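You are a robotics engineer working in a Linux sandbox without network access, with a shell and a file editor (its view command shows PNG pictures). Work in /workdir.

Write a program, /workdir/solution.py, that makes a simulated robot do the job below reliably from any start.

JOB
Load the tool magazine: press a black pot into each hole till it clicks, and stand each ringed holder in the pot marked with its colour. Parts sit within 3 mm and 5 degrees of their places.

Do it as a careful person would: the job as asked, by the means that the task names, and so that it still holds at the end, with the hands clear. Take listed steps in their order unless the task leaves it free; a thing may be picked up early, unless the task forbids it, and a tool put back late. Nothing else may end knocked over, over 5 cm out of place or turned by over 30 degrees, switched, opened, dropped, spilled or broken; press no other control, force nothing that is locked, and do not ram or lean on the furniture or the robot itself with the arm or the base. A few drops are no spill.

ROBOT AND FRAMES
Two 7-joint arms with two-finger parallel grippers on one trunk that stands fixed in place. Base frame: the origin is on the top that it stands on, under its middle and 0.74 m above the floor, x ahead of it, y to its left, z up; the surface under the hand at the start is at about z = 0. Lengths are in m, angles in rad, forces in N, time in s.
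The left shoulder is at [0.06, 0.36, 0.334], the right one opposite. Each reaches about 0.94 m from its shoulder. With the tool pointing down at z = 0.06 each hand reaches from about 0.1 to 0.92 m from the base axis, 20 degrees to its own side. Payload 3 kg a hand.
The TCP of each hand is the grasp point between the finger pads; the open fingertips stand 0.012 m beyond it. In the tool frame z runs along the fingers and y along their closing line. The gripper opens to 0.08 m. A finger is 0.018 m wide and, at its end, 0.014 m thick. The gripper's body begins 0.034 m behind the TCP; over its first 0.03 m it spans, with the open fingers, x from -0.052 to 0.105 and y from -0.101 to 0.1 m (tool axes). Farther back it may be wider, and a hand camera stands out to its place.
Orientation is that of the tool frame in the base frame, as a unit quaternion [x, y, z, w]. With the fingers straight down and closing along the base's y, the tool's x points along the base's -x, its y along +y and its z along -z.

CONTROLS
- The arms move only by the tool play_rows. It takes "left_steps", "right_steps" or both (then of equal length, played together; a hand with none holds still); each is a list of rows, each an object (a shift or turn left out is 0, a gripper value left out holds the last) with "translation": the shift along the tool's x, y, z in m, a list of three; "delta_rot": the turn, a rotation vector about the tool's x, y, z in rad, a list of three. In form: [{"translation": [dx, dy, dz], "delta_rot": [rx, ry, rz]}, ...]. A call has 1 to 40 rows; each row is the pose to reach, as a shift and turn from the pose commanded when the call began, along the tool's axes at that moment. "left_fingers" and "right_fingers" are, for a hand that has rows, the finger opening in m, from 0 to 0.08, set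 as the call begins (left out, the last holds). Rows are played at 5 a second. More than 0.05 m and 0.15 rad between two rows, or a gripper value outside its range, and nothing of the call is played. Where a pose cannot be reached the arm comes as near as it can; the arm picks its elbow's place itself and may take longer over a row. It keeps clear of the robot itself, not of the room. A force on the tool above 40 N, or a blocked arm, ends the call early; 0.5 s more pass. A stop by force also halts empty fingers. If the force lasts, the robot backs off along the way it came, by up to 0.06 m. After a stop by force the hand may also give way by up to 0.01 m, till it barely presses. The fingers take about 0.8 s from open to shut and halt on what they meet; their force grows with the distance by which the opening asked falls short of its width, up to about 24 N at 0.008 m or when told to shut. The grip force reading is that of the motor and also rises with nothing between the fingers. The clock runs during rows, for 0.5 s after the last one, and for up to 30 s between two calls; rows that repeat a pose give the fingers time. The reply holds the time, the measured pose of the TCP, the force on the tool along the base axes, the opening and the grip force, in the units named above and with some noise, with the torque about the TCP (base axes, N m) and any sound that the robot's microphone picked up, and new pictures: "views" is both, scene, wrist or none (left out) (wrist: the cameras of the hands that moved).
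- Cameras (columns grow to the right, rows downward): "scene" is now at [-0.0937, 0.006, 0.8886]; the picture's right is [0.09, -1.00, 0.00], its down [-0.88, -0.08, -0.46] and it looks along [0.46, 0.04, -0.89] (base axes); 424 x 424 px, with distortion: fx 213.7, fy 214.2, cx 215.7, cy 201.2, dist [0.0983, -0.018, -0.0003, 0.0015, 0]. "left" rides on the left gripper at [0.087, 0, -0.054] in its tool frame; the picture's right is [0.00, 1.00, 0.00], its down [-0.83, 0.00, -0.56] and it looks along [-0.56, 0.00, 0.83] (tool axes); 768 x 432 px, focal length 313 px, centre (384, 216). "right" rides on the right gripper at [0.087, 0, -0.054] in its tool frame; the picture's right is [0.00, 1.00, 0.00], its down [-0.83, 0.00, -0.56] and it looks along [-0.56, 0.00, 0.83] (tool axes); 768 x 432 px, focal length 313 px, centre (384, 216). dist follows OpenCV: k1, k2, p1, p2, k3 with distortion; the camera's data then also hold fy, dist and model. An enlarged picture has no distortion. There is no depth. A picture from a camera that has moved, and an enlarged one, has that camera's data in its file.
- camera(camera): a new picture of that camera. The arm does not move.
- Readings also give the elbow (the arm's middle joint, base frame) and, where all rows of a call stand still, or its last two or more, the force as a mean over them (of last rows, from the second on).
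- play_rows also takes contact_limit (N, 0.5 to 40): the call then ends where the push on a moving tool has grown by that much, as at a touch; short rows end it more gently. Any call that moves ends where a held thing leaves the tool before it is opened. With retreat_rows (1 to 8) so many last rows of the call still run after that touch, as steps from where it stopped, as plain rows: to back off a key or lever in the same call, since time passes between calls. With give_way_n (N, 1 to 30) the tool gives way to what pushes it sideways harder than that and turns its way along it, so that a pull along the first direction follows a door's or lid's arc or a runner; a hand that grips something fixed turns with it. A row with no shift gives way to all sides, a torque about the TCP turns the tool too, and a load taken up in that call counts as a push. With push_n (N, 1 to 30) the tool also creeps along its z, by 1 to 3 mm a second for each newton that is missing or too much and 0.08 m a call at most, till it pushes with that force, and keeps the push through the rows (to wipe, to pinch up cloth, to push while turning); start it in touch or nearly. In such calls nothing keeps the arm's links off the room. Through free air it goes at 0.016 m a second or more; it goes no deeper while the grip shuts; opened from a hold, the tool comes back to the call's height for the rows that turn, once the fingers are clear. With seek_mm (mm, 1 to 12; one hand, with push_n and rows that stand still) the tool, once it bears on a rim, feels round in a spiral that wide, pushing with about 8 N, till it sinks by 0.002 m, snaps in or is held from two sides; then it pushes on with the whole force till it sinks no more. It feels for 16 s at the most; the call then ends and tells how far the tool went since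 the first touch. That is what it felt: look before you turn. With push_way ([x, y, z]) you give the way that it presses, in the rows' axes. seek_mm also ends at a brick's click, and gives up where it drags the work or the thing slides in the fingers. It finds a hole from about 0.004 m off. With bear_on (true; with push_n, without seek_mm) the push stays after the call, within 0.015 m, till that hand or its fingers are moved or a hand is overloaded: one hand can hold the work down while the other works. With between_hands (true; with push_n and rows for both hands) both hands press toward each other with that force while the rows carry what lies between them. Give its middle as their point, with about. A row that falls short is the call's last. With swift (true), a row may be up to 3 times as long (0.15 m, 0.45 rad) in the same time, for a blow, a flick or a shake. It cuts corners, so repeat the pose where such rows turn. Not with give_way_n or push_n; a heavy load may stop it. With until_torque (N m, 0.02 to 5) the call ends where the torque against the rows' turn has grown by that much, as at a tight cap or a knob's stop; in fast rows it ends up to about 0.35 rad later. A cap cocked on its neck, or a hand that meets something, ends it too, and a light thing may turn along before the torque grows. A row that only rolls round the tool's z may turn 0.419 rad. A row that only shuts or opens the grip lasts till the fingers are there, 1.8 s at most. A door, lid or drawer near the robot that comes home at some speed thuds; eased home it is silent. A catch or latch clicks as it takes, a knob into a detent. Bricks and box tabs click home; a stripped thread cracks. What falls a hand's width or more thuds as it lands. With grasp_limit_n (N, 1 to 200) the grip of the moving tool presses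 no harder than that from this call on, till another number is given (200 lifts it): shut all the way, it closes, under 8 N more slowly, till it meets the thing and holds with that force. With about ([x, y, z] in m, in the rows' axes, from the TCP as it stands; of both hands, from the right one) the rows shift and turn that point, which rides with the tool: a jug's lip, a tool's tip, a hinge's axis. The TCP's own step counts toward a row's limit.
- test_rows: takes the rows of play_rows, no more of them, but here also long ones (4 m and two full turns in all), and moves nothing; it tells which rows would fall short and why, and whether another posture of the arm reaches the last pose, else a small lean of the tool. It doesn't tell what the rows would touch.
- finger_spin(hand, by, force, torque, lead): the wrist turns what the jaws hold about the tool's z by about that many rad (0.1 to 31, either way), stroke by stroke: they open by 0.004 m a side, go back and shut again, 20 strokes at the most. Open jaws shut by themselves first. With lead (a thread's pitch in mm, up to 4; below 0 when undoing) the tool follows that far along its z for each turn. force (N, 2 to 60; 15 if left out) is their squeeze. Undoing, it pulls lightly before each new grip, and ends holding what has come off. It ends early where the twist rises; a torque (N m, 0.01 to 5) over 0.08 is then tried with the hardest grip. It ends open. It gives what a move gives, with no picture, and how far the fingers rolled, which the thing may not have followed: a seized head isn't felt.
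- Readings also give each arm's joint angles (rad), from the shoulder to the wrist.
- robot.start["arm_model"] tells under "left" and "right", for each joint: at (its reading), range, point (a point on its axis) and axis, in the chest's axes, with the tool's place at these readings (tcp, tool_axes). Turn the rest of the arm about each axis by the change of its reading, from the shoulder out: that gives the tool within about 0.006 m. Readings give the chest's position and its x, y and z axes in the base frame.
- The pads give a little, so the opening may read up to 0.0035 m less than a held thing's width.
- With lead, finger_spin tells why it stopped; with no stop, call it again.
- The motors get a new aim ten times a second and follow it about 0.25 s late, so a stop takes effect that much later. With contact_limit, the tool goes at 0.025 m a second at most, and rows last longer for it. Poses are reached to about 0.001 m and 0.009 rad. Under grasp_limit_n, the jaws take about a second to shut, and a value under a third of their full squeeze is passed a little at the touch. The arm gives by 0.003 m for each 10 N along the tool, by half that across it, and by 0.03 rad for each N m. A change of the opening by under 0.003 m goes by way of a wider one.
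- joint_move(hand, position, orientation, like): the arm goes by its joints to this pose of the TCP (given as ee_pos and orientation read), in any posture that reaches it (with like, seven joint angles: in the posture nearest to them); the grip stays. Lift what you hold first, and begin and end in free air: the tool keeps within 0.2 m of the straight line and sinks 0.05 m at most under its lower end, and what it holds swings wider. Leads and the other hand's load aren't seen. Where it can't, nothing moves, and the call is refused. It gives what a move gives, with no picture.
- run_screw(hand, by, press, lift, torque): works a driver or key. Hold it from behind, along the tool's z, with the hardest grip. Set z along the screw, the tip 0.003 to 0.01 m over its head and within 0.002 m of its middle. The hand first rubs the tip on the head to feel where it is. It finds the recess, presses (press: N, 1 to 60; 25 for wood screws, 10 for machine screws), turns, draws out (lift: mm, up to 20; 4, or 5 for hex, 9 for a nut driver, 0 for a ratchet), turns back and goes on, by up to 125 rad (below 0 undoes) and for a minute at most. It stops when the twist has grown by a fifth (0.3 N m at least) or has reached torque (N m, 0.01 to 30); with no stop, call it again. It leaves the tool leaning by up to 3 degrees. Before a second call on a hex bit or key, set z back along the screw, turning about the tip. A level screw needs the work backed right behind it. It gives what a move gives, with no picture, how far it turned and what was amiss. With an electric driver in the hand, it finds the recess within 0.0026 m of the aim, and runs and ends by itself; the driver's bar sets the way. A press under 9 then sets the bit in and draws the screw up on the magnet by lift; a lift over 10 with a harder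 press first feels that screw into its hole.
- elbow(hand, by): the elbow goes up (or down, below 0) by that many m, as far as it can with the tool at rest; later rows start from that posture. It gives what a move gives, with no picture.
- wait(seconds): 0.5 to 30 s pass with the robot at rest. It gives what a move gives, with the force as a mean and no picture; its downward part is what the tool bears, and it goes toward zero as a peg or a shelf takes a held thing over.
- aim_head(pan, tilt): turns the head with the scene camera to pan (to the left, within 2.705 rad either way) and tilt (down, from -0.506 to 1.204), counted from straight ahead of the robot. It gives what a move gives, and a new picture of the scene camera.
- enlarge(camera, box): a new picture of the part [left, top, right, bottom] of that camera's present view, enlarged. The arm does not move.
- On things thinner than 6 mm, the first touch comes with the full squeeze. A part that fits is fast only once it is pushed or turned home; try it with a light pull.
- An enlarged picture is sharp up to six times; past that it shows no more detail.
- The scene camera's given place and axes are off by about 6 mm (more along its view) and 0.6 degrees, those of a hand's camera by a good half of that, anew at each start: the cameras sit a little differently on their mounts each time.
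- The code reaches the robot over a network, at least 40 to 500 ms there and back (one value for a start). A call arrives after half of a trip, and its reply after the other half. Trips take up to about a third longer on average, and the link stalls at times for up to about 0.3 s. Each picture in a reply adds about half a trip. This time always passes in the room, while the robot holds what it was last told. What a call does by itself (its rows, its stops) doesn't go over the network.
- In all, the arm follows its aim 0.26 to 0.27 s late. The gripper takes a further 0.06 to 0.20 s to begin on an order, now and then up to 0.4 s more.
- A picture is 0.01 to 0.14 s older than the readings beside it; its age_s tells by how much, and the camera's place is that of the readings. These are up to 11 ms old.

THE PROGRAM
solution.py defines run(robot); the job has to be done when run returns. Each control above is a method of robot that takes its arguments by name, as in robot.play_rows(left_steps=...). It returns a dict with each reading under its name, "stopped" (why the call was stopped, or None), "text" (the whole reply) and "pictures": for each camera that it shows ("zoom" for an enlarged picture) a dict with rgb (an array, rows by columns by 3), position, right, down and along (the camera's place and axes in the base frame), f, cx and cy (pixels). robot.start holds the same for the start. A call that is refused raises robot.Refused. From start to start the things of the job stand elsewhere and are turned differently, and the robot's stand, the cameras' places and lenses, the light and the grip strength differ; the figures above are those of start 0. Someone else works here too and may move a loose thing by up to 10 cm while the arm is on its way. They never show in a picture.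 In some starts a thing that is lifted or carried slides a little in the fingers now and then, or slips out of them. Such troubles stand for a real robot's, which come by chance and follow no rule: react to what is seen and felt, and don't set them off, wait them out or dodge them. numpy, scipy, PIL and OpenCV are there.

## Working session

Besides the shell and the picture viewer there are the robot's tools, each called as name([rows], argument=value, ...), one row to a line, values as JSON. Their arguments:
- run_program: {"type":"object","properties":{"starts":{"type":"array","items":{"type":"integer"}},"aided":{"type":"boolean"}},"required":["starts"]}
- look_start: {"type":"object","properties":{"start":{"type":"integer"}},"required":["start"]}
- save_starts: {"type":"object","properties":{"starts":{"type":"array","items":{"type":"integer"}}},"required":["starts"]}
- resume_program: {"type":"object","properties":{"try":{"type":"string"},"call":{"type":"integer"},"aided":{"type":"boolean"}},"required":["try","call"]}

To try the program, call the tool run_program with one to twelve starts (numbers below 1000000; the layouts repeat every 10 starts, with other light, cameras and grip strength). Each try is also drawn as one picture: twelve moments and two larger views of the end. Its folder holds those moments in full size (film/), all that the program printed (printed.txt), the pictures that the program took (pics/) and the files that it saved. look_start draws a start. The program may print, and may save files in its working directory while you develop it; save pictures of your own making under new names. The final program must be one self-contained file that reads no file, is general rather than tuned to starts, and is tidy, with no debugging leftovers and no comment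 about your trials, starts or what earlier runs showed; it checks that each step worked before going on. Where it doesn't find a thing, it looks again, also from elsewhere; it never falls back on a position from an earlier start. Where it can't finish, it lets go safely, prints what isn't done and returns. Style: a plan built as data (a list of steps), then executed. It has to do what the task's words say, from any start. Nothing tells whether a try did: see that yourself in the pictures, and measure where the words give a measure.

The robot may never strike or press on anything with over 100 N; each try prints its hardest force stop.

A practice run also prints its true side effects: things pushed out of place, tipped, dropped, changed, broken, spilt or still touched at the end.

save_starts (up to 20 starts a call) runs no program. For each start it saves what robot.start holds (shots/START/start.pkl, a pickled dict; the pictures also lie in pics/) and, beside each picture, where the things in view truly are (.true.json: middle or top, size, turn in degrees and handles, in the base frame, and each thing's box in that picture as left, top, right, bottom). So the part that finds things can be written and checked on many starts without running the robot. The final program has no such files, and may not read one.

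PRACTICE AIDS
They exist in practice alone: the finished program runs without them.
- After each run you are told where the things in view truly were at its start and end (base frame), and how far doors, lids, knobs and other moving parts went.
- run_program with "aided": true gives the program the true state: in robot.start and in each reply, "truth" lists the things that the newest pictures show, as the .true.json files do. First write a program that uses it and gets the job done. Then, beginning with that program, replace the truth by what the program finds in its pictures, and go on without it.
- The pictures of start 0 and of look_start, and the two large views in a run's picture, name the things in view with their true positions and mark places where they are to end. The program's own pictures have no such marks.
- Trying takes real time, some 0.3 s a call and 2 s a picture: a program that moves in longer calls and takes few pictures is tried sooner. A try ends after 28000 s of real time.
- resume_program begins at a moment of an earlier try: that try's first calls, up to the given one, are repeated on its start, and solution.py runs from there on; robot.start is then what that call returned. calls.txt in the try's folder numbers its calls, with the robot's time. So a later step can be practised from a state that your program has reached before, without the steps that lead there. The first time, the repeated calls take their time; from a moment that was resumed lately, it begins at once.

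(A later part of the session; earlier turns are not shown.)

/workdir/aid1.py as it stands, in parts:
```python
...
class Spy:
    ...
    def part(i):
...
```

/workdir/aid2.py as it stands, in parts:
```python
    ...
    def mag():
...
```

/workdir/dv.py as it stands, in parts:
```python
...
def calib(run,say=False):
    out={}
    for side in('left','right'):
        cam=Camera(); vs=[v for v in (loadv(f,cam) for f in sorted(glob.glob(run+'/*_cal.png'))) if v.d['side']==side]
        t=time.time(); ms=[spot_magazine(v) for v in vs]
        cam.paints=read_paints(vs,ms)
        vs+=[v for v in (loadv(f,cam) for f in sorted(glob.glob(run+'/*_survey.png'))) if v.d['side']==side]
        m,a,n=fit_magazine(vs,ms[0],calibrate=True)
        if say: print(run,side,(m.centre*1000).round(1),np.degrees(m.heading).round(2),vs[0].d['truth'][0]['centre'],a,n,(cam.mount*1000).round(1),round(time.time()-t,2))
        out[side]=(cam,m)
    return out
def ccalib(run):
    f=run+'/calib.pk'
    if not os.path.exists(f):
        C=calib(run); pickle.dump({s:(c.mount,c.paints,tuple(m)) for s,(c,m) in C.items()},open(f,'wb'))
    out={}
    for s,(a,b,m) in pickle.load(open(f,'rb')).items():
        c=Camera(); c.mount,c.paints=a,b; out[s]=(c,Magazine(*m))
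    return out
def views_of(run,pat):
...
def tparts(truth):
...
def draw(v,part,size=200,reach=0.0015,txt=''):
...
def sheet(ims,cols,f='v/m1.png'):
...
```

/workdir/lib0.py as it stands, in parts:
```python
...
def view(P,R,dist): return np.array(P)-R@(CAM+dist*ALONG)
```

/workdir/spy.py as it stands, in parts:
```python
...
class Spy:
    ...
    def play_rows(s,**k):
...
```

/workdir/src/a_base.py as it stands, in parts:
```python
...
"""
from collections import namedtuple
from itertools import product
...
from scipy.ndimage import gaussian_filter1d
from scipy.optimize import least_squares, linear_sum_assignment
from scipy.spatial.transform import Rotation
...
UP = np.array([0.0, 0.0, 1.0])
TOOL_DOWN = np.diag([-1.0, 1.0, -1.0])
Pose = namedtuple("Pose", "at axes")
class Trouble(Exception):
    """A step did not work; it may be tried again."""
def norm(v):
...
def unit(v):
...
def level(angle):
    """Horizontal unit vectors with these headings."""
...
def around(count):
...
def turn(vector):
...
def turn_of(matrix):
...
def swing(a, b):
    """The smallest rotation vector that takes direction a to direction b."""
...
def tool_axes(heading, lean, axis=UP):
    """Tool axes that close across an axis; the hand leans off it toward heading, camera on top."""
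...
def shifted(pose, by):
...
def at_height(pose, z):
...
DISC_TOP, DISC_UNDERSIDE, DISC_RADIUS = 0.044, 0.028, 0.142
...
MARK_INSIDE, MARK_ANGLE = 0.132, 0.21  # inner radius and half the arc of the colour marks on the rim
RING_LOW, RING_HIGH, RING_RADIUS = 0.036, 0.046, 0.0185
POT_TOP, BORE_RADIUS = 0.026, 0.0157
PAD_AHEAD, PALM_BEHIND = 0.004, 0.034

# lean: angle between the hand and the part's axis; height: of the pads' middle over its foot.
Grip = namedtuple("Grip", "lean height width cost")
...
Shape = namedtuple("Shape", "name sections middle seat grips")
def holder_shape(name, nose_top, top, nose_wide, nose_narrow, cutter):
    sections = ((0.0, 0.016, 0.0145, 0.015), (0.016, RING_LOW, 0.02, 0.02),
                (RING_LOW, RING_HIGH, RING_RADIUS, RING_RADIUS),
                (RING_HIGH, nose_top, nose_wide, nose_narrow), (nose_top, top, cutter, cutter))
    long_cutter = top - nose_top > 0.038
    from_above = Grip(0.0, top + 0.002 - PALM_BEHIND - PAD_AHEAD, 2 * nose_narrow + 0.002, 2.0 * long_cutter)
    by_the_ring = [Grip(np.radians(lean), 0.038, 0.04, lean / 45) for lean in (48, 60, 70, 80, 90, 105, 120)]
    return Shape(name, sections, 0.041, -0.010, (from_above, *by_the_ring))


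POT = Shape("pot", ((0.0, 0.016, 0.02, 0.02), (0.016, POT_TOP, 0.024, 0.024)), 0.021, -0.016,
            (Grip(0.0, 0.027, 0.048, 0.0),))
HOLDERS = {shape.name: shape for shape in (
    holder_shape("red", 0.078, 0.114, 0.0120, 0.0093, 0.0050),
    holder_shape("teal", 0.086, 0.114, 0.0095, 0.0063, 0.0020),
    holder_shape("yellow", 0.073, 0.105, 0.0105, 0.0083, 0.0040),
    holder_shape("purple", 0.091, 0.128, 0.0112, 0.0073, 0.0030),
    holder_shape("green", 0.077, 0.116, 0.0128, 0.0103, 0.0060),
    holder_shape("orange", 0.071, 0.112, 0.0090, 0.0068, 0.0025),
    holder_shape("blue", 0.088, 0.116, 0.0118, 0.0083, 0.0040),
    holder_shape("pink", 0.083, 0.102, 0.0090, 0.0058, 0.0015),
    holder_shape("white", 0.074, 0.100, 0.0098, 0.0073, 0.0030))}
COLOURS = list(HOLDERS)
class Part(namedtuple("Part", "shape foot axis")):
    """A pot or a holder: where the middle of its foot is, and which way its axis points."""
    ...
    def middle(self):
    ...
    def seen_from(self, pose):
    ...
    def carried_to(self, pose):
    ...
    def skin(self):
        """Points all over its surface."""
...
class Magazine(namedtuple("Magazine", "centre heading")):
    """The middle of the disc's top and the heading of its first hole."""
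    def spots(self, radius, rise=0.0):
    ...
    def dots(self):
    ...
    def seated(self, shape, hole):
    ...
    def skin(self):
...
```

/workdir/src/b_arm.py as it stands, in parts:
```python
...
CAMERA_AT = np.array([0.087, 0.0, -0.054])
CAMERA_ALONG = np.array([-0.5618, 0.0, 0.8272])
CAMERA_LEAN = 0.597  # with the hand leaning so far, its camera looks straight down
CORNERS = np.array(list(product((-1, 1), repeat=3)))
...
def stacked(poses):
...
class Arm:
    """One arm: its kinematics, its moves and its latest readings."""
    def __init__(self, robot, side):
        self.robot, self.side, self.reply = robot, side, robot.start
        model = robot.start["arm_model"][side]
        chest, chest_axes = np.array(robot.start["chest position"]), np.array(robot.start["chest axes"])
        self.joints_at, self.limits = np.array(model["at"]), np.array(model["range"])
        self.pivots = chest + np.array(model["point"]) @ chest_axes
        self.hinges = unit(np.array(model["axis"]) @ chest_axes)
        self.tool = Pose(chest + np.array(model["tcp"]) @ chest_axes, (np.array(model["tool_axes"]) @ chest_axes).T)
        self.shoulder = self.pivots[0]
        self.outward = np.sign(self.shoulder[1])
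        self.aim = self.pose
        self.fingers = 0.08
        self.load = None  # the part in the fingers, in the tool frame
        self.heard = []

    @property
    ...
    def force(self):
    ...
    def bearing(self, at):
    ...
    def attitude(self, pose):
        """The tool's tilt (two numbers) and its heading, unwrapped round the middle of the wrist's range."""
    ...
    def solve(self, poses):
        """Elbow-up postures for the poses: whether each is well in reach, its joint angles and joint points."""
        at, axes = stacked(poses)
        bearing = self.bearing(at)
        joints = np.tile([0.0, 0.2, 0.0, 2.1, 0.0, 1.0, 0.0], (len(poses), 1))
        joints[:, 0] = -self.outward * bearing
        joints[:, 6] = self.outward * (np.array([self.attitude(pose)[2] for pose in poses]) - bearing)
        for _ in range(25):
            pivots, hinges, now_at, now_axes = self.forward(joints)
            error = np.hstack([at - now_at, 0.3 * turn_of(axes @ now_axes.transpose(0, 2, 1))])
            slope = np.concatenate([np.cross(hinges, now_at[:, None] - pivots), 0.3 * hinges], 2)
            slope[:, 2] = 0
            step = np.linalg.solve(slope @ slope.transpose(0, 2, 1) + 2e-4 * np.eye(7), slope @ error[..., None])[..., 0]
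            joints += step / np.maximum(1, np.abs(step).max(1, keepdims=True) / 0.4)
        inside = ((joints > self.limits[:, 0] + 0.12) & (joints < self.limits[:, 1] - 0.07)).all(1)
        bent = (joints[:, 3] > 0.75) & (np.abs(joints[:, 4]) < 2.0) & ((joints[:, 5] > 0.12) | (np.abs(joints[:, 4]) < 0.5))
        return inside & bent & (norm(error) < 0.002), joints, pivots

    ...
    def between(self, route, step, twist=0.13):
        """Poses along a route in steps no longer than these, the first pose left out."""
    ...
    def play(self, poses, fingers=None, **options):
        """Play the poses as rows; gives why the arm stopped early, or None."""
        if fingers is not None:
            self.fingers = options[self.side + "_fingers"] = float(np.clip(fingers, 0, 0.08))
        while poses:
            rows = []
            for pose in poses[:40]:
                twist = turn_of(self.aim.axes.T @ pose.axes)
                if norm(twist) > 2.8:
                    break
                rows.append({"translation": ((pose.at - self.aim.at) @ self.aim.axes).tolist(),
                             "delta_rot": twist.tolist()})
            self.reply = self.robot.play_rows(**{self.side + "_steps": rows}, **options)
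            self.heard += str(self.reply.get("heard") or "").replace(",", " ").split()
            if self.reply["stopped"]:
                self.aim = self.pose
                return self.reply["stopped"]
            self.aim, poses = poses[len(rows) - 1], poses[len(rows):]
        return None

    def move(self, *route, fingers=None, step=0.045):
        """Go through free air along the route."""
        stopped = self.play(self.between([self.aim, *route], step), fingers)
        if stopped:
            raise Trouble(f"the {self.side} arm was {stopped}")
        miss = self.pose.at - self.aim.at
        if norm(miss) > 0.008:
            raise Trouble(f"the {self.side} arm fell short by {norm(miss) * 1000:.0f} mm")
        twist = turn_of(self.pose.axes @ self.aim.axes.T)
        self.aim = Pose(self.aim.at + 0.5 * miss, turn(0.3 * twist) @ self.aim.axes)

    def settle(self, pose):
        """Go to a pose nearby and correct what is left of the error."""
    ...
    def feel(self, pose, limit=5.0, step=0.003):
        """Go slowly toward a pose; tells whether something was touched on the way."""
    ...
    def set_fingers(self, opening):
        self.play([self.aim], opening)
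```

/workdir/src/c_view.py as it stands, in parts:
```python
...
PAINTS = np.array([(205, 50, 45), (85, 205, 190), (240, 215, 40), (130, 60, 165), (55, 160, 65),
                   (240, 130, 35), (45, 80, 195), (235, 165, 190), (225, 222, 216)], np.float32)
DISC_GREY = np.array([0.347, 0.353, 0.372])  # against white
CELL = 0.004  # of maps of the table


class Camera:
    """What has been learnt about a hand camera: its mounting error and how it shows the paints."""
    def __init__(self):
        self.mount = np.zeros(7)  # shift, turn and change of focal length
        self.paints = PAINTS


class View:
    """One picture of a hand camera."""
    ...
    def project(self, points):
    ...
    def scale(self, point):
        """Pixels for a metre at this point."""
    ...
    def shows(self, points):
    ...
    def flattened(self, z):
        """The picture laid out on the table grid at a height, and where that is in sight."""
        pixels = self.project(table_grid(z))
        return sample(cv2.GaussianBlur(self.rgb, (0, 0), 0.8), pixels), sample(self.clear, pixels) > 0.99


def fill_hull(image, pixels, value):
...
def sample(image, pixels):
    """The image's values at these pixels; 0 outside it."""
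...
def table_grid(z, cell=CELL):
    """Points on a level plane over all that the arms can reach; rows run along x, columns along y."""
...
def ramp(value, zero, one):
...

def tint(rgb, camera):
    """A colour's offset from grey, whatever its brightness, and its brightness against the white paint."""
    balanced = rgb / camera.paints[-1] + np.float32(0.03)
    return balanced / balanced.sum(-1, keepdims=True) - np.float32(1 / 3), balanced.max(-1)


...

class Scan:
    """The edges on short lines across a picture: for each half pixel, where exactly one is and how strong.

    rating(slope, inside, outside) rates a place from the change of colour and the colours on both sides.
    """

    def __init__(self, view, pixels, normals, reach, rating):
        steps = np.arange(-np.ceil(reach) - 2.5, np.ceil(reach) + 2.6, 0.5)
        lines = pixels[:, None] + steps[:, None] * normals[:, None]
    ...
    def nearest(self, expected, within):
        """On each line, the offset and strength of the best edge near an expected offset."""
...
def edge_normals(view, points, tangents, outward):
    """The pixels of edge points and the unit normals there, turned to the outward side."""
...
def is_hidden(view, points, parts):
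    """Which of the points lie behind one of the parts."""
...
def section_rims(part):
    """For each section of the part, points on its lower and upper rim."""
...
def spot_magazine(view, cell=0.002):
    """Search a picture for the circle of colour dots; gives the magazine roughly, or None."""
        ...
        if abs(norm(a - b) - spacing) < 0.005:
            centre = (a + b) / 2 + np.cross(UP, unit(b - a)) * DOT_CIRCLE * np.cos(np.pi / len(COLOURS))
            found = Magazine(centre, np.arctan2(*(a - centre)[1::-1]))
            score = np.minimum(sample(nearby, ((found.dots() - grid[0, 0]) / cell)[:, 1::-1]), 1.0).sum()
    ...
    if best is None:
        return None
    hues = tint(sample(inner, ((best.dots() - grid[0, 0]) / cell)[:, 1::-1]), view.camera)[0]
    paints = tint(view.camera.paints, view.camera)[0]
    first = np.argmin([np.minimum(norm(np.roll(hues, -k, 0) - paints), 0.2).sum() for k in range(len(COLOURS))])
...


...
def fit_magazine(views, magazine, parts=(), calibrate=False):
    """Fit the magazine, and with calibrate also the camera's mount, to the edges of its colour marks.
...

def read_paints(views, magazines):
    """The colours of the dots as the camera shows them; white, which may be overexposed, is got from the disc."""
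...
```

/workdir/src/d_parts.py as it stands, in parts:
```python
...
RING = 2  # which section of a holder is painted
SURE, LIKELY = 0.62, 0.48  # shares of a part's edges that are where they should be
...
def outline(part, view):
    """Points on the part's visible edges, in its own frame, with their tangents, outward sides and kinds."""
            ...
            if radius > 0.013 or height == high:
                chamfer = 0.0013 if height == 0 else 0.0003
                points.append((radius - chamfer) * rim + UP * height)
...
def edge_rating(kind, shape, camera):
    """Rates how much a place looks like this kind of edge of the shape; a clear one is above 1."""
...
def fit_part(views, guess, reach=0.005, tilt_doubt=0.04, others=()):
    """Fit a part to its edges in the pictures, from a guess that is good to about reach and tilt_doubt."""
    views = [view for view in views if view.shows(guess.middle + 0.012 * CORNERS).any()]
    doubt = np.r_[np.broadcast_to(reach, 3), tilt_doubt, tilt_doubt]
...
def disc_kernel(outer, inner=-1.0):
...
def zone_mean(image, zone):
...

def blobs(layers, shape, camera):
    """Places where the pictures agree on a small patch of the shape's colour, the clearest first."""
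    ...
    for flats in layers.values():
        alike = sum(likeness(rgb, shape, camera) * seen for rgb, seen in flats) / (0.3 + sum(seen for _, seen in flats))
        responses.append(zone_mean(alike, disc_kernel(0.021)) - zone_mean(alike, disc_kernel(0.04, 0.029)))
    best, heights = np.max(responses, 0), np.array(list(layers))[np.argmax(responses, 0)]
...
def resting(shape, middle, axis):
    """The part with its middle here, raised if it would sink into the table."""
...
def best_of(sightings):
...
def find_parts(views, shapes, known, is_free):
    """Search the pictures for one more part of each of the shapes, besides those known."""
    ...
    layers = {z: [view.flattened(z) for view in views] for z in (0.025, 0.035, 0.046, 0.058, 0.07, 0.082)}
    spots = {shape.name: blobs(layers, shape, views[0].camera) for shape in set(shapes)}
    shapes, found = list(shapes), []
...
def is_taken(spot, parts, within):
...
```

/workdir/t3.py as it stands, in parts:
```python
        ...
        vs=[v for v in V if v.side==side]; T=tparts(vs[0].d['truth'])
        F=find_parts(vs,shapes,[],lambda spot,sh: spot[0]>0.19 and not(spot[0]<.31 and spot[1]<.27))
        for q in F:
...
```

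View /workdir/v/m1.png

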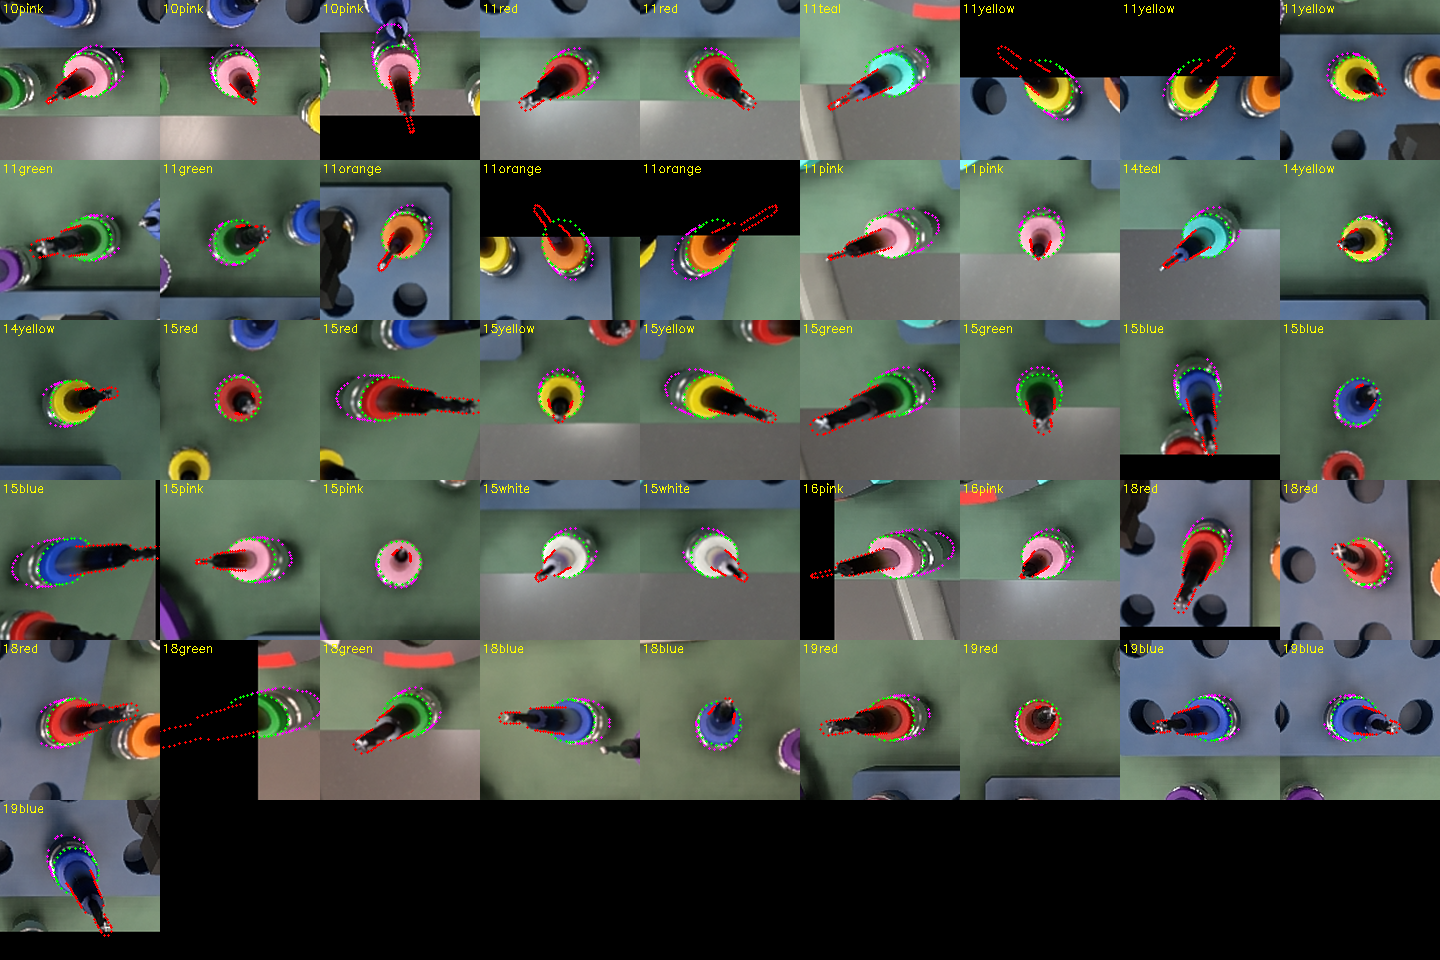

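```bash
cd /workdir && cat > t4.py <<'E'
from dv import *
D={}
for run in sorted(glob.glob('runs/00[89]*')):
    V=[v for v in views_of(run,'_') if v.side=='left' and v.d['held'] is None]
    for v in V:
        T=tparts(v.d['truth'])
        for p,t in T:
            if p.shape is POT or t['tilt']>0 or not v.shows(p.middle+.02*CORNERS).all() or norm(v.at-p.middle)>.45: continue
            p=p._replace(foot=np.r_[p.foot[:2],min([0,.006,.034],key=lambda z:abs(z-p.foot[2]))])
            s=fit_part([v],p,(.002,.002,.0001),.001)
            if s.sureness<.4: continue
            q=s.part; D.setdefault(('shift',q.shape.name),[]).append((q.foot-p.foot)@unit((v.at-p.foot)*[1,1,0])*1000)
            q=p
            local,tg,kinds=outline(q,v); P=q.foot+local
            pix,n=edge_normals(v,P,tg,np.cross(tg,unit(v.at-P))); ok=v.shows(P)&~is_hidden(v,P,[x for x,_ in T if norm(x.foot-p.foot)>.02])
            for kd in np.unique(kinds[ok]):
                r=ok&(kinds==kd); sc=v.scale(P[r]); w=.003*sc.mean()+1
                o,st=Scan(v,pix[r],n[r],w,edge_rating(kd,q.shape,v.camera)).nearest(0,w)
                for l,oo,ss,tt in zip(local[r],o/sc*1000,st,tg[r]):
                    if ss<1: continue
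                    rim=abs(tt[2])<.1
                    if kd==NOSE:
                        nt=q.shape.sections[3][1]
                        key=(q.shape.name,('nosetop' if l[2]<nt+1e-4 else 'tip') if rim else 'cutter' if l[2]>nt else 'noselow' if l[2]<(nt+.046)/2 else 'nosehigh')
                    else: key=('all',kd,'rim%.0f'%(l[2]*1000) if rim else 'gen%.0f'%(norm(l[:2])*1000))
                    D.setdefault(key,[]).append(oo)
last=None
for k in sorted(D,key=str):
    if k[0]!=last: print('\n',k[0],end=': '); last=k[0]
    print(*k[1:],np.percentile(D[k],[25,50,75]).round(1).tolist(),end='; ')
ims=[]
for run,name,foot,ax in[('13','red',(.601,.529,.022),(0,1,-.03)),('16','yellow',(.403,.383,.022),(-1,0,-.05)),('18','pink',(.477,.302,.006),UP)]:
    vs=[v for v in views_of('runs/009_start'+run,'survey') if v.side=='left']
    s=fit_part(vs,Part(HOLDERS[name],np.array(foot),unit(ax)),.005,.1); s=fit_part(vs,s.part,.003,.05); print('\n',s.part[1:],s[1:],s.part.middle)
    layers = {z: [view.flattened(z) for view in vs] for z in (0.025, 0.035, 0.046, 0.058, 0.07, 0.082)}
    print(blobs(layers,HOLDERS[name],vs[0].camera)[:5].round(3).tolist(),vs[0].camera.paints[-2:])
    ims+=[draw(v,s.part,300) for v in vs if v.shows(s.part.middle[None]).all()][:3]
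sheet(ims,5)
E
python3 t4.py
```

```text
 all: 0 gen18 [-0.6, -0.0, 0.6]; 0 gen19 [-0.8, -0.2, 0.7]; 0 rim36 [-2.0, -1.1, -0.1]; 0 rim46 [0.2, 0.6, 1.2]; 3 gen15 [-1.0, -0.4, 0.2]; 3 gen20 [-2.0, -0.9, -0.1]; 3 rim0 [-1.4, 0.3, 1.5]; 3 rim16 [-2.8, -1.5, -0.5]; 3 rim36 [-1.2, -0.4, 0.3]; 
 blue: cutter [-1.4, -0.7, -0.2]; nosehigh [-0.7, -0.2, 0.3]; noselow [-1.0, -0.5, 0.1]; nosetop [-0.2, 0.4, 1.1]; tip [-2.2, -1.1, -0.2]; 
 green: cutter [-1.5, -0.7, 0.0]; nosehigh [-0.8, -0.2, 0.3]; noselow [-0.8, -0.3, 0.2]; nosetop [-0.3, 0.2, 0.7]; tip [-2.3, -0.9, 0.0]; 
 orange: cutter [-1.1, -0.6, -0.0]; nosehigh [-0.7, -0.3, 0.2]; noselow [-1.0, -0.4, 0.1]; nosetop [-0.3, 0.2, 0.8]; tip [-2.8, -1.8, -0.8]; 
 pink: cutter [-0.8, -0.3, 0.1]; nosehigh [-0.9, -0.5, -0.1]; noselow [-1.0, -0.5, -0.2]; nosetop [-1.0, -0.6, -0.2]; tip [-2.2, -1.7, -1.2]; 
 purple: cutter [-1.1, -0.6, -0.1]; nosehigh [-0.8, -0.4, 0.1]; noselow [-1.1, -0.6, -0.1]; nosetop [-0.2, 0.3, 0.8]; tip [-2.5, -1.3, -0.6]; 
 red: cutter [-1.4, -0.7, -0.2]; nosehigh [-0.8, -0.2, 0.5]; noselow [-1.1, -0.4, 0.4]; nosetop [-0.4, 0.3, 0.9]; tip [-2.1, -1.0, -0.1]; 
 shift: blue [-1.7, -1.3, -0.8]; green [-1.6, -1.0, -0.5]; orange [-2.1, -1.2, -0.7]; pink [-1.7, -1.0, -0.5]; purple [-1.3, -0.8, -0.0]; red [-1.6, -1.3, -0.8]; teal [-1.3, -0.9, -0.5]; white [-1.7, -1.0, -0.6]; yellow [-1.5, -0.9, -0.4]; 
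 teal: cutter [-1.1, -0.6, -0.1]; nosehigh [-0.6, -0.1, 0.3]; noselow [-0.5, -0.1, 0.4]; nosetop [-0.7, 0.2, 0.7]; tip [-3.1, -2.4, -1.8]; 
 white: cutter [-1.2, -0.6, -0.2]; nosehigh [-0.5, 0.0, 0.5]; noselow [-0.5, -0.1, 0.4]; nosetop [-3.3, -0.4, 0.5]; tip [-2.1, -1.1, -0.4]; 
 yellow: cutter [-1.5, -0.6, -0.1]; nosehigh [-0.6, -0.1, 0.3]; noselow [-0.8, -0.1, 0.3]; nosetop [-0.1, 0.4, 0.7]; tip [-2.2, -1.8, -0.7]; 
 (array([0.59696744, 0.52881189, 0.02165322]), array([ 0.06237821,  0.9975109 , -0.03287786])) (np.float64(0.6844468835102134), np.float64(213.0)) [0.59952494 0.56970984 0.02030523]
[[0.576, 0.072, 0.025], [0.564, 0.108, 0.07], [0.644, 0.076, 0.025], [0.596, 0.572, 0.025], [0.6, 0.572, 0.025]] [[243.73242 179.8711  202.08398]
 [255.      249.50838 245.34198]]

 (array([0.40161651, 0.3856978 , 0.02339203]), array([-0.99362535, -0.0872514 , -0.07138528])) (np.float64(0.6770904964035478), np.float64(114.0)) [0.36087788 0.38212049 0.02046524]
[[0.516, 0.212, 0.035], [0.5, 0.148, 0.046], [0.508, 0.14, 0.046], [0.5, 0.144, 0.046], [0.512, 0.144, 0.046]] [[254.68262 192.46582 224.00781]
 [249.72853 255.      251.92932]]

 (array([0.47651675, 0.2998124 , 0.00511819]), array([-0.00749866,  0.03574562,  0.99933279])) (np.float64(0.4172471047049251), np.float64(159.0)) [0.4762093  0.30127797 0.04609083]
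[[0.516, 0.012, 0.025], [0.528, -0.052, 0.035], [0.476, 0.304, 0.058], [0.248, -0.02, 0.07], [0.256, -0.024, 0.07]] [[254.7544  197.      206.59814]
 [255.      222.69322 204.73338]]
```

View /workdir/v/m1.png

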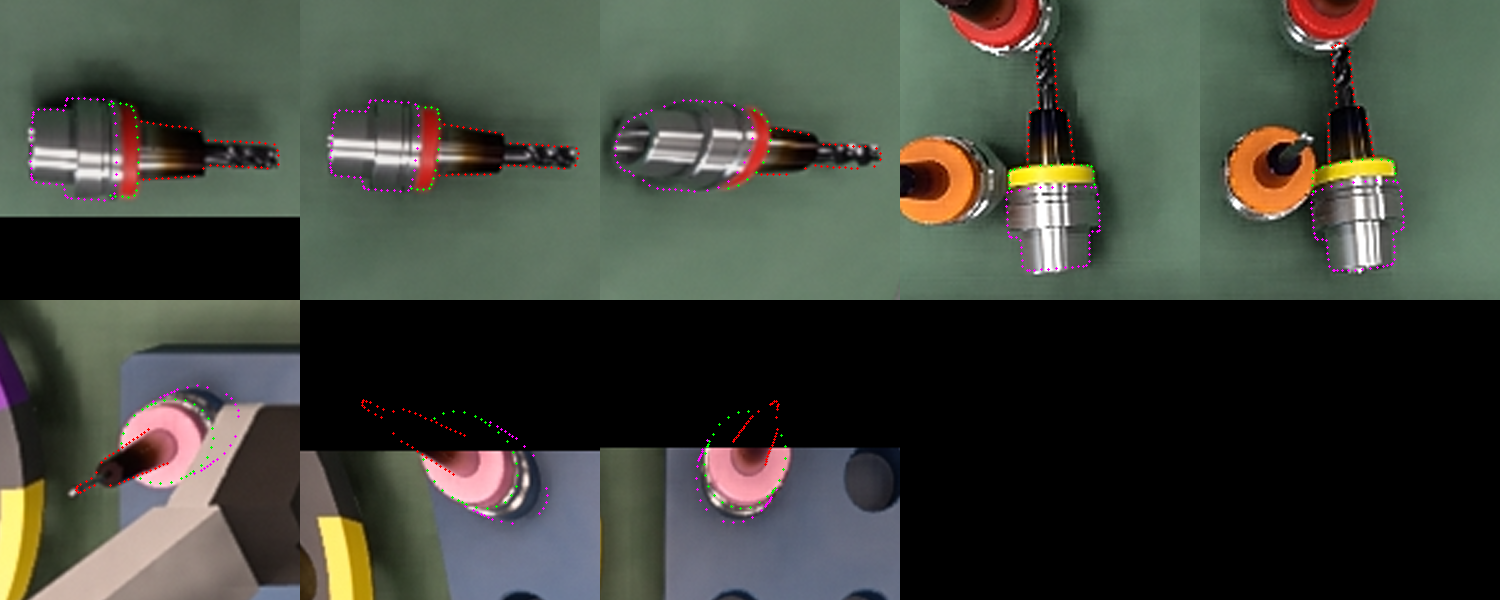

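```bash
cd /workdir && python3 - <<'E'
s=open('/workdir/src/a_base.py').read()
s=s.replace("RING_LOW, RING_HIGH, RING_RADIUS = 0.036, 0.046, 0.0185","RING_LOW, RING_HIGH, RING_RADIUS = 0.039, 0.047, 0.0185")
s=s.replace("((0.0, 0.016, 0.0145, 0.015), (0.016, RING_LOW, 0.02, 0.02),","((0.0, 0.02, 0.014, 0.015), (0.02, RING_LOW, 0.02, 0.02),")
s=s.replace("Shape(name, sections, 0.041,","Shape(name, sections, 0.043,")
open('/workdir/src/a_base.py','w').write(s)
s=open('/workdir/src/c_view.py').read()
s=s.replace("        self.paints = PAINTS\n","        self.paints = PAINTS\n        self.dim_white = PAINTS[-1]  # white as told by a dark grey, which is never overexposed\n")
i,j=s.index("def tint("),s.index("class Scan")
s=s[:i]+'''def tint(rgb, white):
    """A colour's offset from grey, whatever its brightness, and its brightness against white."""
    balanced = rgb / white + np.float32(0.03)
    return balanced / balanced.sum(-1, keepdims=True) - np.float32(1 / 3), balanced.max(-1)


def hue_likeness(hue, paint, faintest):
    """From 0 to 1, how much hues are that of a paint, at no less than a share of its strength."""
    strength = hue @ paint / (paint @ paint)
    off_hue = norm(hue - strength[..., None] * paint) / (0.03 + np.maximum(strength, 0) * norm(paint))
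    return ramp(strength, faintest, faintest + 0.2) * ramp(off_hue, 0.32, 0.22)


def likeness(rgb, shape, camera):
    """From 0 to 1, how much colours look like a pot, or like the paint of this holder's ring."""
    if shape is POT:
        hue, light = tint(rgb, camera.dim_white)
        return ramp(light, 0.9, 0.2) * ramp(norm(hue), 0.06, 0.035)
    hue, light = tint(rgb, camera.paints[-1])
    if shape.name == "white":
        return ramp(light, 0.42, 0.8) * ramp(np.minimum(norm(hue), norm(tint(rgb, camera.dim_white)[0])), 0.045, 0.03)
    paint, paint_light = tint(camera.paints[COLOURS.index(shape.name)], camera.paints[-1])
    pale_enough = ramp(norm(hue), 0.19, 0.15) if shape.name == "pink" else 1.0
    return hue_likeness(hue, paint, 0.55) * pale_enough * ramp(light / paint_light, 0.35, 0.5)


'''+s[j:]
s=s.replace("[:, 1::-1]), view.camera)[0]\n    paints = tint(view.camera.paints, view.camera)[0]","[:, 1::-1]), view.camera.paints[-1])[0]\n    paints = tint(view.camera.paints, view.camera.paints[-1])[0]")
i=s.index('def read_paints')
s=s[:i]+'''def learn_paints(views, magazines):
    """Note how the camera shows the magazine's dots and its disc."""
    def colours(spots):
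        inside = 0.005 * level(around(8))
        return np.median(np.hstack([sample(view.rgb, view.project(spots(magazine)[:, None] + inside))
                                    for view, magazine in zip(views, magazines)]), axis=1)

    camera = views[0].camera
    white = np.median(colours(Magazine.webs), axis=0) / DISC_GREY
    camera.paints, camera.dim_white = colours(Magazine.dots), white * min(1.0, 255 / white.max())

'''
s=s.replace("DISC_GREY = np.array([0.347, 0.353, 0.372])","DISC_GREY = np.array([0.347, 0.353, 0.372], np.float32)")
open('/workdir/src/c_view.py','w').write(s)
s=open('/workdir/dv.py').read()
s=s.replace("cam.paints=read_paints(vs,ms)","learn_paints(vs,ms)").replace("(c.mount,c.paints,tuple(m))","(c.mount,(c.paints,c.dim_white),tuple(m))").replace("c.mount,c.paints=a,b","c.mount,(c.paints,c.dim_white)=a,b")
open('/workdir/dv.py','w').write(s)
s=open('/workdir/t3.py').read()
s=s.replace("lambda spot,sh: spot[0]>0.19","lambda spot,sh: norm(spot-vs[0].mag.centre)>.145 and spot[0]>0.19")
open('/workdir/t3.py','w').write(s)
E
rm runs/*/calib.pk; python3 t4.py | head -13; python3 t3.py
```

```text
 all: 0 gen18 [-0.5, 0.0, 0.6]; 0 gen19 [-0.5, 0.1, 0.8]; 0 rim39 [-1.0, -0.2, 0.5]; 0 rim47 [-0.1, 0.4, 0.9]; 3 gen14 [-0.8, -0.2, 0.4]; 3 gen15 [-0.2, 0.2, 1.2]; 3 gen20 [-2.0, -0.9, -0.0]; 3 rim0 [-2.5, -0.4, 1.1]; 3 rim20 [-2.5, -1.2, -0.1]; 3 rim39 [-1.1, -0.4, 0.3]; 
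 blue: cutter [-1.4, -0.7, -0.2]; nosehigh [-0.7, -0.3, 0.3]; noselow [-1.0, -0.6, -0.0]; nosetop [-0.2, 0.4, 1.0]; tip [-2.2, -1.2, -0.2]; 
 green: cutter [-1.5, -0.7, -0.0]; nosehigh [-0.8, -0.2, 0.2]; noselow [-0.8, -0.3, 0.1]; nosetop [-0.3, 0.2, 0.7]; tip [-2.2, -0.9, -0.0]; 
 orange: cutter [-1.1, -0.6, -0.1]; nosehigh [-0.8, -0.4, 0.1]; noselow [-1.0, -0.4, -0.0]; nosetop [-0.3, 0.2, 0.7]; tip [-2.8, -1.8, -0.9]; 
 pink: cutter [-0.8, -0.3, 0.1]; nosehigh [-1.0, -0.5, -0.2]; noselow [-1.0, -0.6, -0.3]; nosetop [-1.0, -0.6, -0.2]; tip [-2.2, -1.7, -1.2]; 
 purple: cutter [-1.1, -0.6, -0.1]; nosehigh [-0.9, -0.4, 0.1]; noselow [-1.2, -0.7, -0.2]; nosetop [-0.3, 0.2, 0.8]; tip [-2.5, -1.3, -0.6]; 
 red: cutter [-1.4, -0.7, -0.1]; nosehigh [-0.8, -0.2, 0.5]; noselow [-1.1, -0.4, 0.3]; nosetop [-0.4, 0.3, 1.0]; tip [-2.1, -1.0, -0.2]; 
 shift: blue [-0.9, -0.5, -0.1]; green [-0.7, -0.2, 0.1]; orange [-1.2, -0.5, -0.1]; pink [-0.7, -0.0, 0.4]; purple [-0.7, -0.0, 0.6]; red [-0.9, -0.4, -0.0]; teal [-0.6, -0.3, -0.1]; white [-0.8, -0.3, 0.0]; yellow [-0.9, -0.5, 0.1]; 
 teal: cutter [-1.1, -0.6, -0.1]; nosehigh [-0.6, -0.2, 0.2]; noselow [-0.6, -0.2, 0.3]; nosetop [-0.8, 0.2, 0.7]; tip [-3.1, -2.4, -1.8]; 
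 white: cutter [-1.2, -0.6, -0.2]; nosehigh [-0.4, 0.0, 0.5]; noselow [-0.5, -0.1, 0.3]; nosetop [-3.4, -0.3, 0.5]; tip [-2.1, -1.1, -0.4]; 
 yellow: cutter [-1.5, -0.7, -0.1]; nosehigh [-0.7, -0.1, 0.3]; noselow [-0.8, -0.1, 0.3]; nosetop [-0.1, 0.4, 0.7]; tip [-2.2, -1.8, -0.7]; 
 (array([0.59704933, 0.52804699, 0.0210099 ]), array([ 0.06049101,  0.99792648, -0.0219903 ])) (np.float64(0.755797407038904), np.float64(208.0)) [0.59965044 0.57095783 0.02006432]
   pink [-0.4 -0.3 -0.7] 11.5 12 0.78 167.0
runs/009_start10 9 2.6
   teal [ 3.  -5.7 -3.1] 1.5 0 0.71 69.0
   purple [-0.5  0.3 -0.1] 2.5 0 0.77 134.0
   pink [0.  0.2 0.4] 2.7 0 0.71 122.0
runs/009_start11 9 2.6
runs/009_start12 9 2.5
   white [-0.9 -0.3  1. ] 2.1 0 0.64 102.0
   red [-0.5 -0.1 -0.2] 91.3 90 0.76 208.0
runs/009_start13 9 4.0
   teal [-0.3  1.2  1.5] 4.4 0 0.77 83.0
runs/009_start14 9 2.4
   pink [-0.7  1.5  1.6] 2.7 0 0.67 113.0
runs/009_start15 9 2.4
   yellow [-0.6  0.1  0.9] 93.9 93 0.81 87.0
runs/009_start16 9 3.6
runs/009_start17 9 2.7
runs/009_start18 9 2.8
runs/009_start19 9 2.6
```

```bash
cd /workdir && python3 - <<'E'
s=open('/workdir/src/a_base.py').read()
i,j=s.index("# lean: angle between"),s.index("HOLDERS = ")
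s=s[:i]+'''# lean: angle between the hand and the part's axis; height: of the pads' middle over the part's foot.
Grip = namedtuple("Grip", "lean height width cost")
AWKWARD = 10.0  # the cost of a grip that is only used where no other is left
# sections: (low, high, radius at low, radius at high); seat: its foot over the disc's top when in place.
Shape = namedtuple("Shape", "name sections middle seat grips")


def grips_across(height, width, leans, cost=0.0):
    return tuple(Grip(np.radians(lean), height, width, cost + 1 + abs(lean - 54) / 60) for lean in leans)


def holder_shape(name, nose_top, top, nose_wide, nose_narrow, cutter):
    sections = ((0.0, 0.02, 0.014, 0.015), (0.02, RING_LOW, 0.0195, 0.02),
                (RING_LOW, RING_HIGH, RING_RADIUS, RING_RADIUS),
                (RING_HIGH, nose_top, nose_wide, nose_narrow), (nose_top, top, cutter, cutter))
    long_cutter = top - nose_top > 0.038
    from_above = Grip(0.0, top + 0.002 - PALM_BEHIND - PAD_AHEAD, 2 * nose_narrow + 0.002, 3.0 * long_cutter)
    return Shape(name, sections, 0.043, -0.010, (
        from_above, *grips_across(0.037, 0.04, (54, 48, 62, 70, 80, 90, 105, 120, -90)),
        *grips_across(0.009, 0.029, (70, 90, 115, -90), AWKWARD),
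        *grips_across(nose_top - 0.012, 2 * nose_narrow + 0.004, (70, 90, 115, -90), AWKWARD)))


POT = Shape("pot", ((0.0, 0.016, 0.02, 0.02), (0.016, POT_TOP, 0.024, 0.024)), 0.021, -0.016, (
    Grip(0.0, 0.027, 0.048, 0.0), *grips_across(0.029, 0.048, (20,)),
    *grips_across(0.021, 0.048, (48, 70, 100, 150, -76), 1.0)))
'''+s[j:]
s=s.replace("0.0120, 0.0093, 0.0050","0.0117, 0.0093, 0.0045").replace("0.0095, 0.0063, 0.0020","0.0093, 0.0062, 0.0016").replace("0.0105, 0.0083, 0.0040","0.0104, 0.0083, 0.0035").replace("0.0112, 0.0073, 0.0030","0.0106, 0.0071, 0.0025").replace("0.0128, 0.0103, 0.0060","0.0125, 0.0102, 0.0055").replace("0.0090, 0.0068, 0.0025","0.0087, 0.0066, 0.0020").replace("0.0118, 0.0083, 0.0040","0.0113, 0.0082, 0.0035").replace("0.0090, 0.0058, 0.0015","0.0085, 0.0054, 0.0013").replace("0.0098, 0.0073, 0.0030","0.0097, 0.0073, 0.0025")
s=s.replace("0.039, 0.047, 0.0185","0.039, 0.047, 0.0187")
s=s.replace("from collections import namedtuple","from collections import Counter, namedtuple").replace(", linear_sum_assignment","")
open('/workdir/src/a_base.py','w').write(s)

s=open('/workdir/src/d_parts.py').read()
s=s.replace("chamfer = 0.0013 if height == 0 else 0.0003","chamfer = 0.0013 if height == 0 or index > RING + 1 else 0.0005 * (index < RING)")
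s=s.replace('''def blobs(layers, shape, camera):''','''def blobs(layers, shape):''')
s=s.replace('''        alike = sum(likeness(rgb, shape, camera) * seen for rgb, seen in flats) / (0.3 + sum(seen for _, seen in flats))
''','''        alike = consensus(flats, lambda rgb, camera: likeness(rgb, shape, camera))
''')
s=s.replace('''def blobs(''','''def consensus(flats, rating):
    """For each cell of the table grid, the mean rating of its colour in the pictures that show it."""
    total, count = np.zeros((2, *flats[0].seen.shape), np.float32)
    for colours, seen, camera in flats:
        total[seen] += rating(colours, camera)
        count += seen
    return total / (count + 0.3)


def blobs(''')
s=s.replace("blobs(layers, shape, views[0].camera)","blobs(layers, shape)")
s=s.replace("    views = [view for view in views if view.shows(guess.middle + 0.012 * CORNERS).any()]","    views = [view for view in views if norm(view.at - guess.middle) < 0.6 and view.shows(guess.middle + 0.012 * CORNERS).any()]")
open('/workdir/src/d_parts.py','w').write(s)

s=open('/workdir/src/c_view.py').read()
s=s.replace('''        return sample(cv2.GaussianBlur(self.rgb, (0, 0), 0.8), pixels), sample(self.clear, pixels) > 0.99
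''','''        seen = sample(self.clear, pixels) > 0.99
        return Flat(sample(cv2.GaussianBlur(self.rgb, (0, 0), 0.8), pixels)[seen], seen, self.camera)

    def hide(self, part):
        for rims in section_rims(part):
            fill_hull(self.clear, self.project(rims), 0)
''').replace('"""The picture laid out on the table grid at a height, and where that is in sight."""','"""The picture laid out on the table grid at a height."""')
s=s.replace("# of maps of the table\n","# of maps of the table\nFlat = namedtuple(\"Flat\", \"colours seen camera\")  # the colours of those cells that are seen\n")
open('/workdir/src/c_view.py','w').write(s)

s=open('/workdir/src/b_arm.py').read()
s=s.replace("        self.heard = []\n","        self.way_out = UP\n        self.heard = []\n        self.camera = Camera()\n")
s=s.replace("        return inside & bent & (norm(error) < 0.002), joints, pivots","        own_side = self.outward * at[:, 1] > -0.3\n        return inside & bent & own_side & (norm(error) < 0.002), joints, pivots")
s=s.replace('''            self.reply = self.robot.play_rows(**{self.side + "_steps": rows}, **options)
''','''            try:
                self.reply = self.robot.play_rows(**{self.side + "_steps": rows}, **options)
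            except self.robot.Refused as refusal:
                raise Trouble(f"a move was refused: {refusal}") from refusal
''')
s=s.replace('''                self.aim = self.pose
                return self.reply["stopped"]
''','''                self.aim = self.pose
                if self.load and "left the tool" in self.reply["stopped"]:
                    raise Trouble(f"the {self.load.shape.name} part slipped from the fingers")
                return self.reply["stopped"]
''')
s=s.replace('''        stopped = self.play(self.between([self.aim, *route], step), fingers)
''','''        corners = [pose for pose in route[:-1] for _ in range(2)]
        stopped = self.play(self.between([self.aim, *corners, route[-1]], step), fingers)
''')
s=s.replace('''        if norm(miss) > 0.008:
''','''        if norm(miss) > 0.008:
            self.aim = self.pose
''')
s=s.replace('''        self.play([self.aim], opening)
''','''        self.play([self.aim] * 3, opening)

    def look(self):
        picture = self.robot.camera(camera=self.side)["pictures"][self.side]
        return View(picture, self.camera, self.pose, self.opening)
''')
open('/workdir/src/b_arm.py','w').write(s)
E
cat > src/e_scene.py <<'E'

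# ---------------------------------------------------------------------------- what is on the table

BOARD_WIDTH, BOARD_DEPTH, BOARD_HEIGHT = 0.42, 0.152, 0.263
RACK_HEIGHT, CLUTTER_HEIGHT = 0.022, 0.04


def find_board(pale):
    """The middle of the instruction board's foot and its axes, from a map of pale colours."""
    best, best_score = None, 0.3
    cells = np.moveaxis(np.mgrid[-25:26, -62:63], 0, -1) * CELL
    for heading in np.linspace(-0.3, 0.3, 21):
        ahead, aside = np.moveaxis(cells @ turn(UP * heading)[:2, :2], -1, 0)
        foot = (ahead < 0) & (ahead > -0.02) & (np.abs(aside) < BOARD_WIDTH / 2)
        beside = (np.abs(ahead) < 0.02) & (np.abs(aside) < BOARD_WIDTH / 2 + 0.03) & ~foot
        score = zone_mean(pale, foot) - 1.5 * zone_mean(pale, beside)
        if score.max() > best_score:
            best, best_score = Pose(table_grid(0.0).reshape(-1, 3)[score.argmax()], turn(UP * heading)), score.max()
    return best


class Scene:
    """Where everything is believed to be."""

    def __init__(self):
        self.magazine = self.board = self.bare = None
        self.fixtures = np.zeros((0, 3))  # points on the board, the rack and whatever else is in the way
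        self.loose = []
        self.loaded = set()  # (shape, hole) of what is in its place

    def parts(self, without=None):
        return [part for part in self.loose if part is not without] + [self.magazine.seated(*it) for it in self.loaded]

    def neighbours(self, part):
        return [other for other in self.parts() if 0.03 < norm((other.middle - part.middle)[:2]) < 0.2]

    def obstacles(self, without=None):
        magazine = [self.magazine.skin()] if self.magazine else []
        return np.vstack([self.fixtures, *magazine, *(part.skin() for part in self.parts(without))])

    def map_table(self, views):
        """Find the bare table, the instruction board and the large coloured things that stand about."""
        flats, grid = [view.flattened(0.003) for view in views], table_grid(0.0)
        round_magazine = np.abs(norm(grid - self.magazine.centre) - 0.22) < 0.06
        table_hues = {}
        for camera in {flat.camera for flat in flats}:
            hues = tint(np.vstack([flat.colours[round_magazine[flat.seen]] for flat in flats if flat.camera is camera]),
                        camera.dim_white)[0]
            table_hues[camera] = np.median(hues[norm(hues) > 0.04], axis=0)

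        def bare(rgb, camera):
            return hue_likeness(tint(rgb, camera.dim_white)[0], table_hues[camera], 0.45)

        def coloured(rgb, camera):
            return ramp(norm(tint(rgb, camera.dim_white)[0]), 0.05, 0.07) * (1 - bare(rgb, camera))

        def blue(rgb, camera):
            return coloured(rgb, camera) * (tint(rgb, camera.dim_white)[0].argmax(-1) == 2)

        def pale(rgb, camera):
            hue, light = tint(rgb, camera.paints[-1])
            return ramp(light, 0.5, 0.65) * ramp(norm(hue), 0.1, 0.07) * (1 - bare(rgb, camera))

        def patches(rating):
            found = (consensus(flats, rating) > 0.35).astype(np.uint8)
            found = cv2.morphologyEx(found, cv2.MORPH_OPEN, disc_kernel(0.01))
            _, labels, stats, _ = cv2.connectedComponentsWithStats(found)
            large = ((stats[labels, cv2.CC_STAT_AREA] * CELL ** 2 > 0.005) & (found > 0)).astype(np.uint8)
            return cv2.morphologyEx(large, cv2.MORPH_CLOSE, disc_kernel(0.03)) > 0

        self.bare = cv2.distanceTransform(cv2.medianBlur((consensus(flats, bare) > 0.15).astype(np.uint8), 5),
                                          cv2.DIST_L2, 3) * CELL
        rack, clutter = patches(blue), patches(lambda rgb, camera: coloured(rgb, camera) - blue(rgb, camera))
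        heights = np.where(rack, RACK_HEIGHT, CLUTTER_HEIGHT * clutter)
        tops = (grid + heights[..., None] * UP)[::2, ::2]
        self.fixtures, self.board = tops[tops[..., 2] > 0], find_board(consensus(flats, pale))
        if self.board:
            face = [(-BOARD_DEPTH * up, BOARD_WIDTH * aside, BOARD_HEIGHT * up)
                    for up, aside in product(np.linspace(0, 1, 20), np.linspace(-0.52, 0.52, 28))]
            self.fixtures = np.vstack([self.fixtures, self.board.at + np.array(face) @ self.board.axes.T])

    def may_hold(self, spot, shape):
        """Whether a patch of the shape's colour is not a mark on the magazine or a picture on the board."""
        if self.board:
            ahead, aside, up = (spot - self.board.at) @ self.board.axes
            if ahead < -up * BOARD_DEPTH / BOARD_HEIGHT + 0.005 and abs(aside) < BOARD_WIDTH / 2:
                return False
        offset = spot - self.magazine.centre
        if norm(offset[:2]) < DISC_RADIUS and offset[2] < 0.01:
            return False
        if shape is POT:
            return True
        hole = COLOURS.index(shape.name)
        marks = np.array([self.magazine.dots()[hole], self.magazine.spots(MARK_INSIDE + 0.005)[hole]])
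        return norm(marks - spot).min() > 0.016

    def free_spots(self, arm, near, room):
        """A few bare places well within the arm's reach with so much room round them, the nearest first."""
        spots = table_grid(0.0)[self.bare > room]
        spots = spots[np.abs(norm((spots - arm.shoulder)[:, :2]) - 0.5) < 0.14]
        for part in self.loose:
            if norm(part.middle - near) > 0.001:
                spots = spots[part.distance(spots + 0.03 * UP) > room]
        chosen = []
        while len(spots) and len(chosen) < 4:
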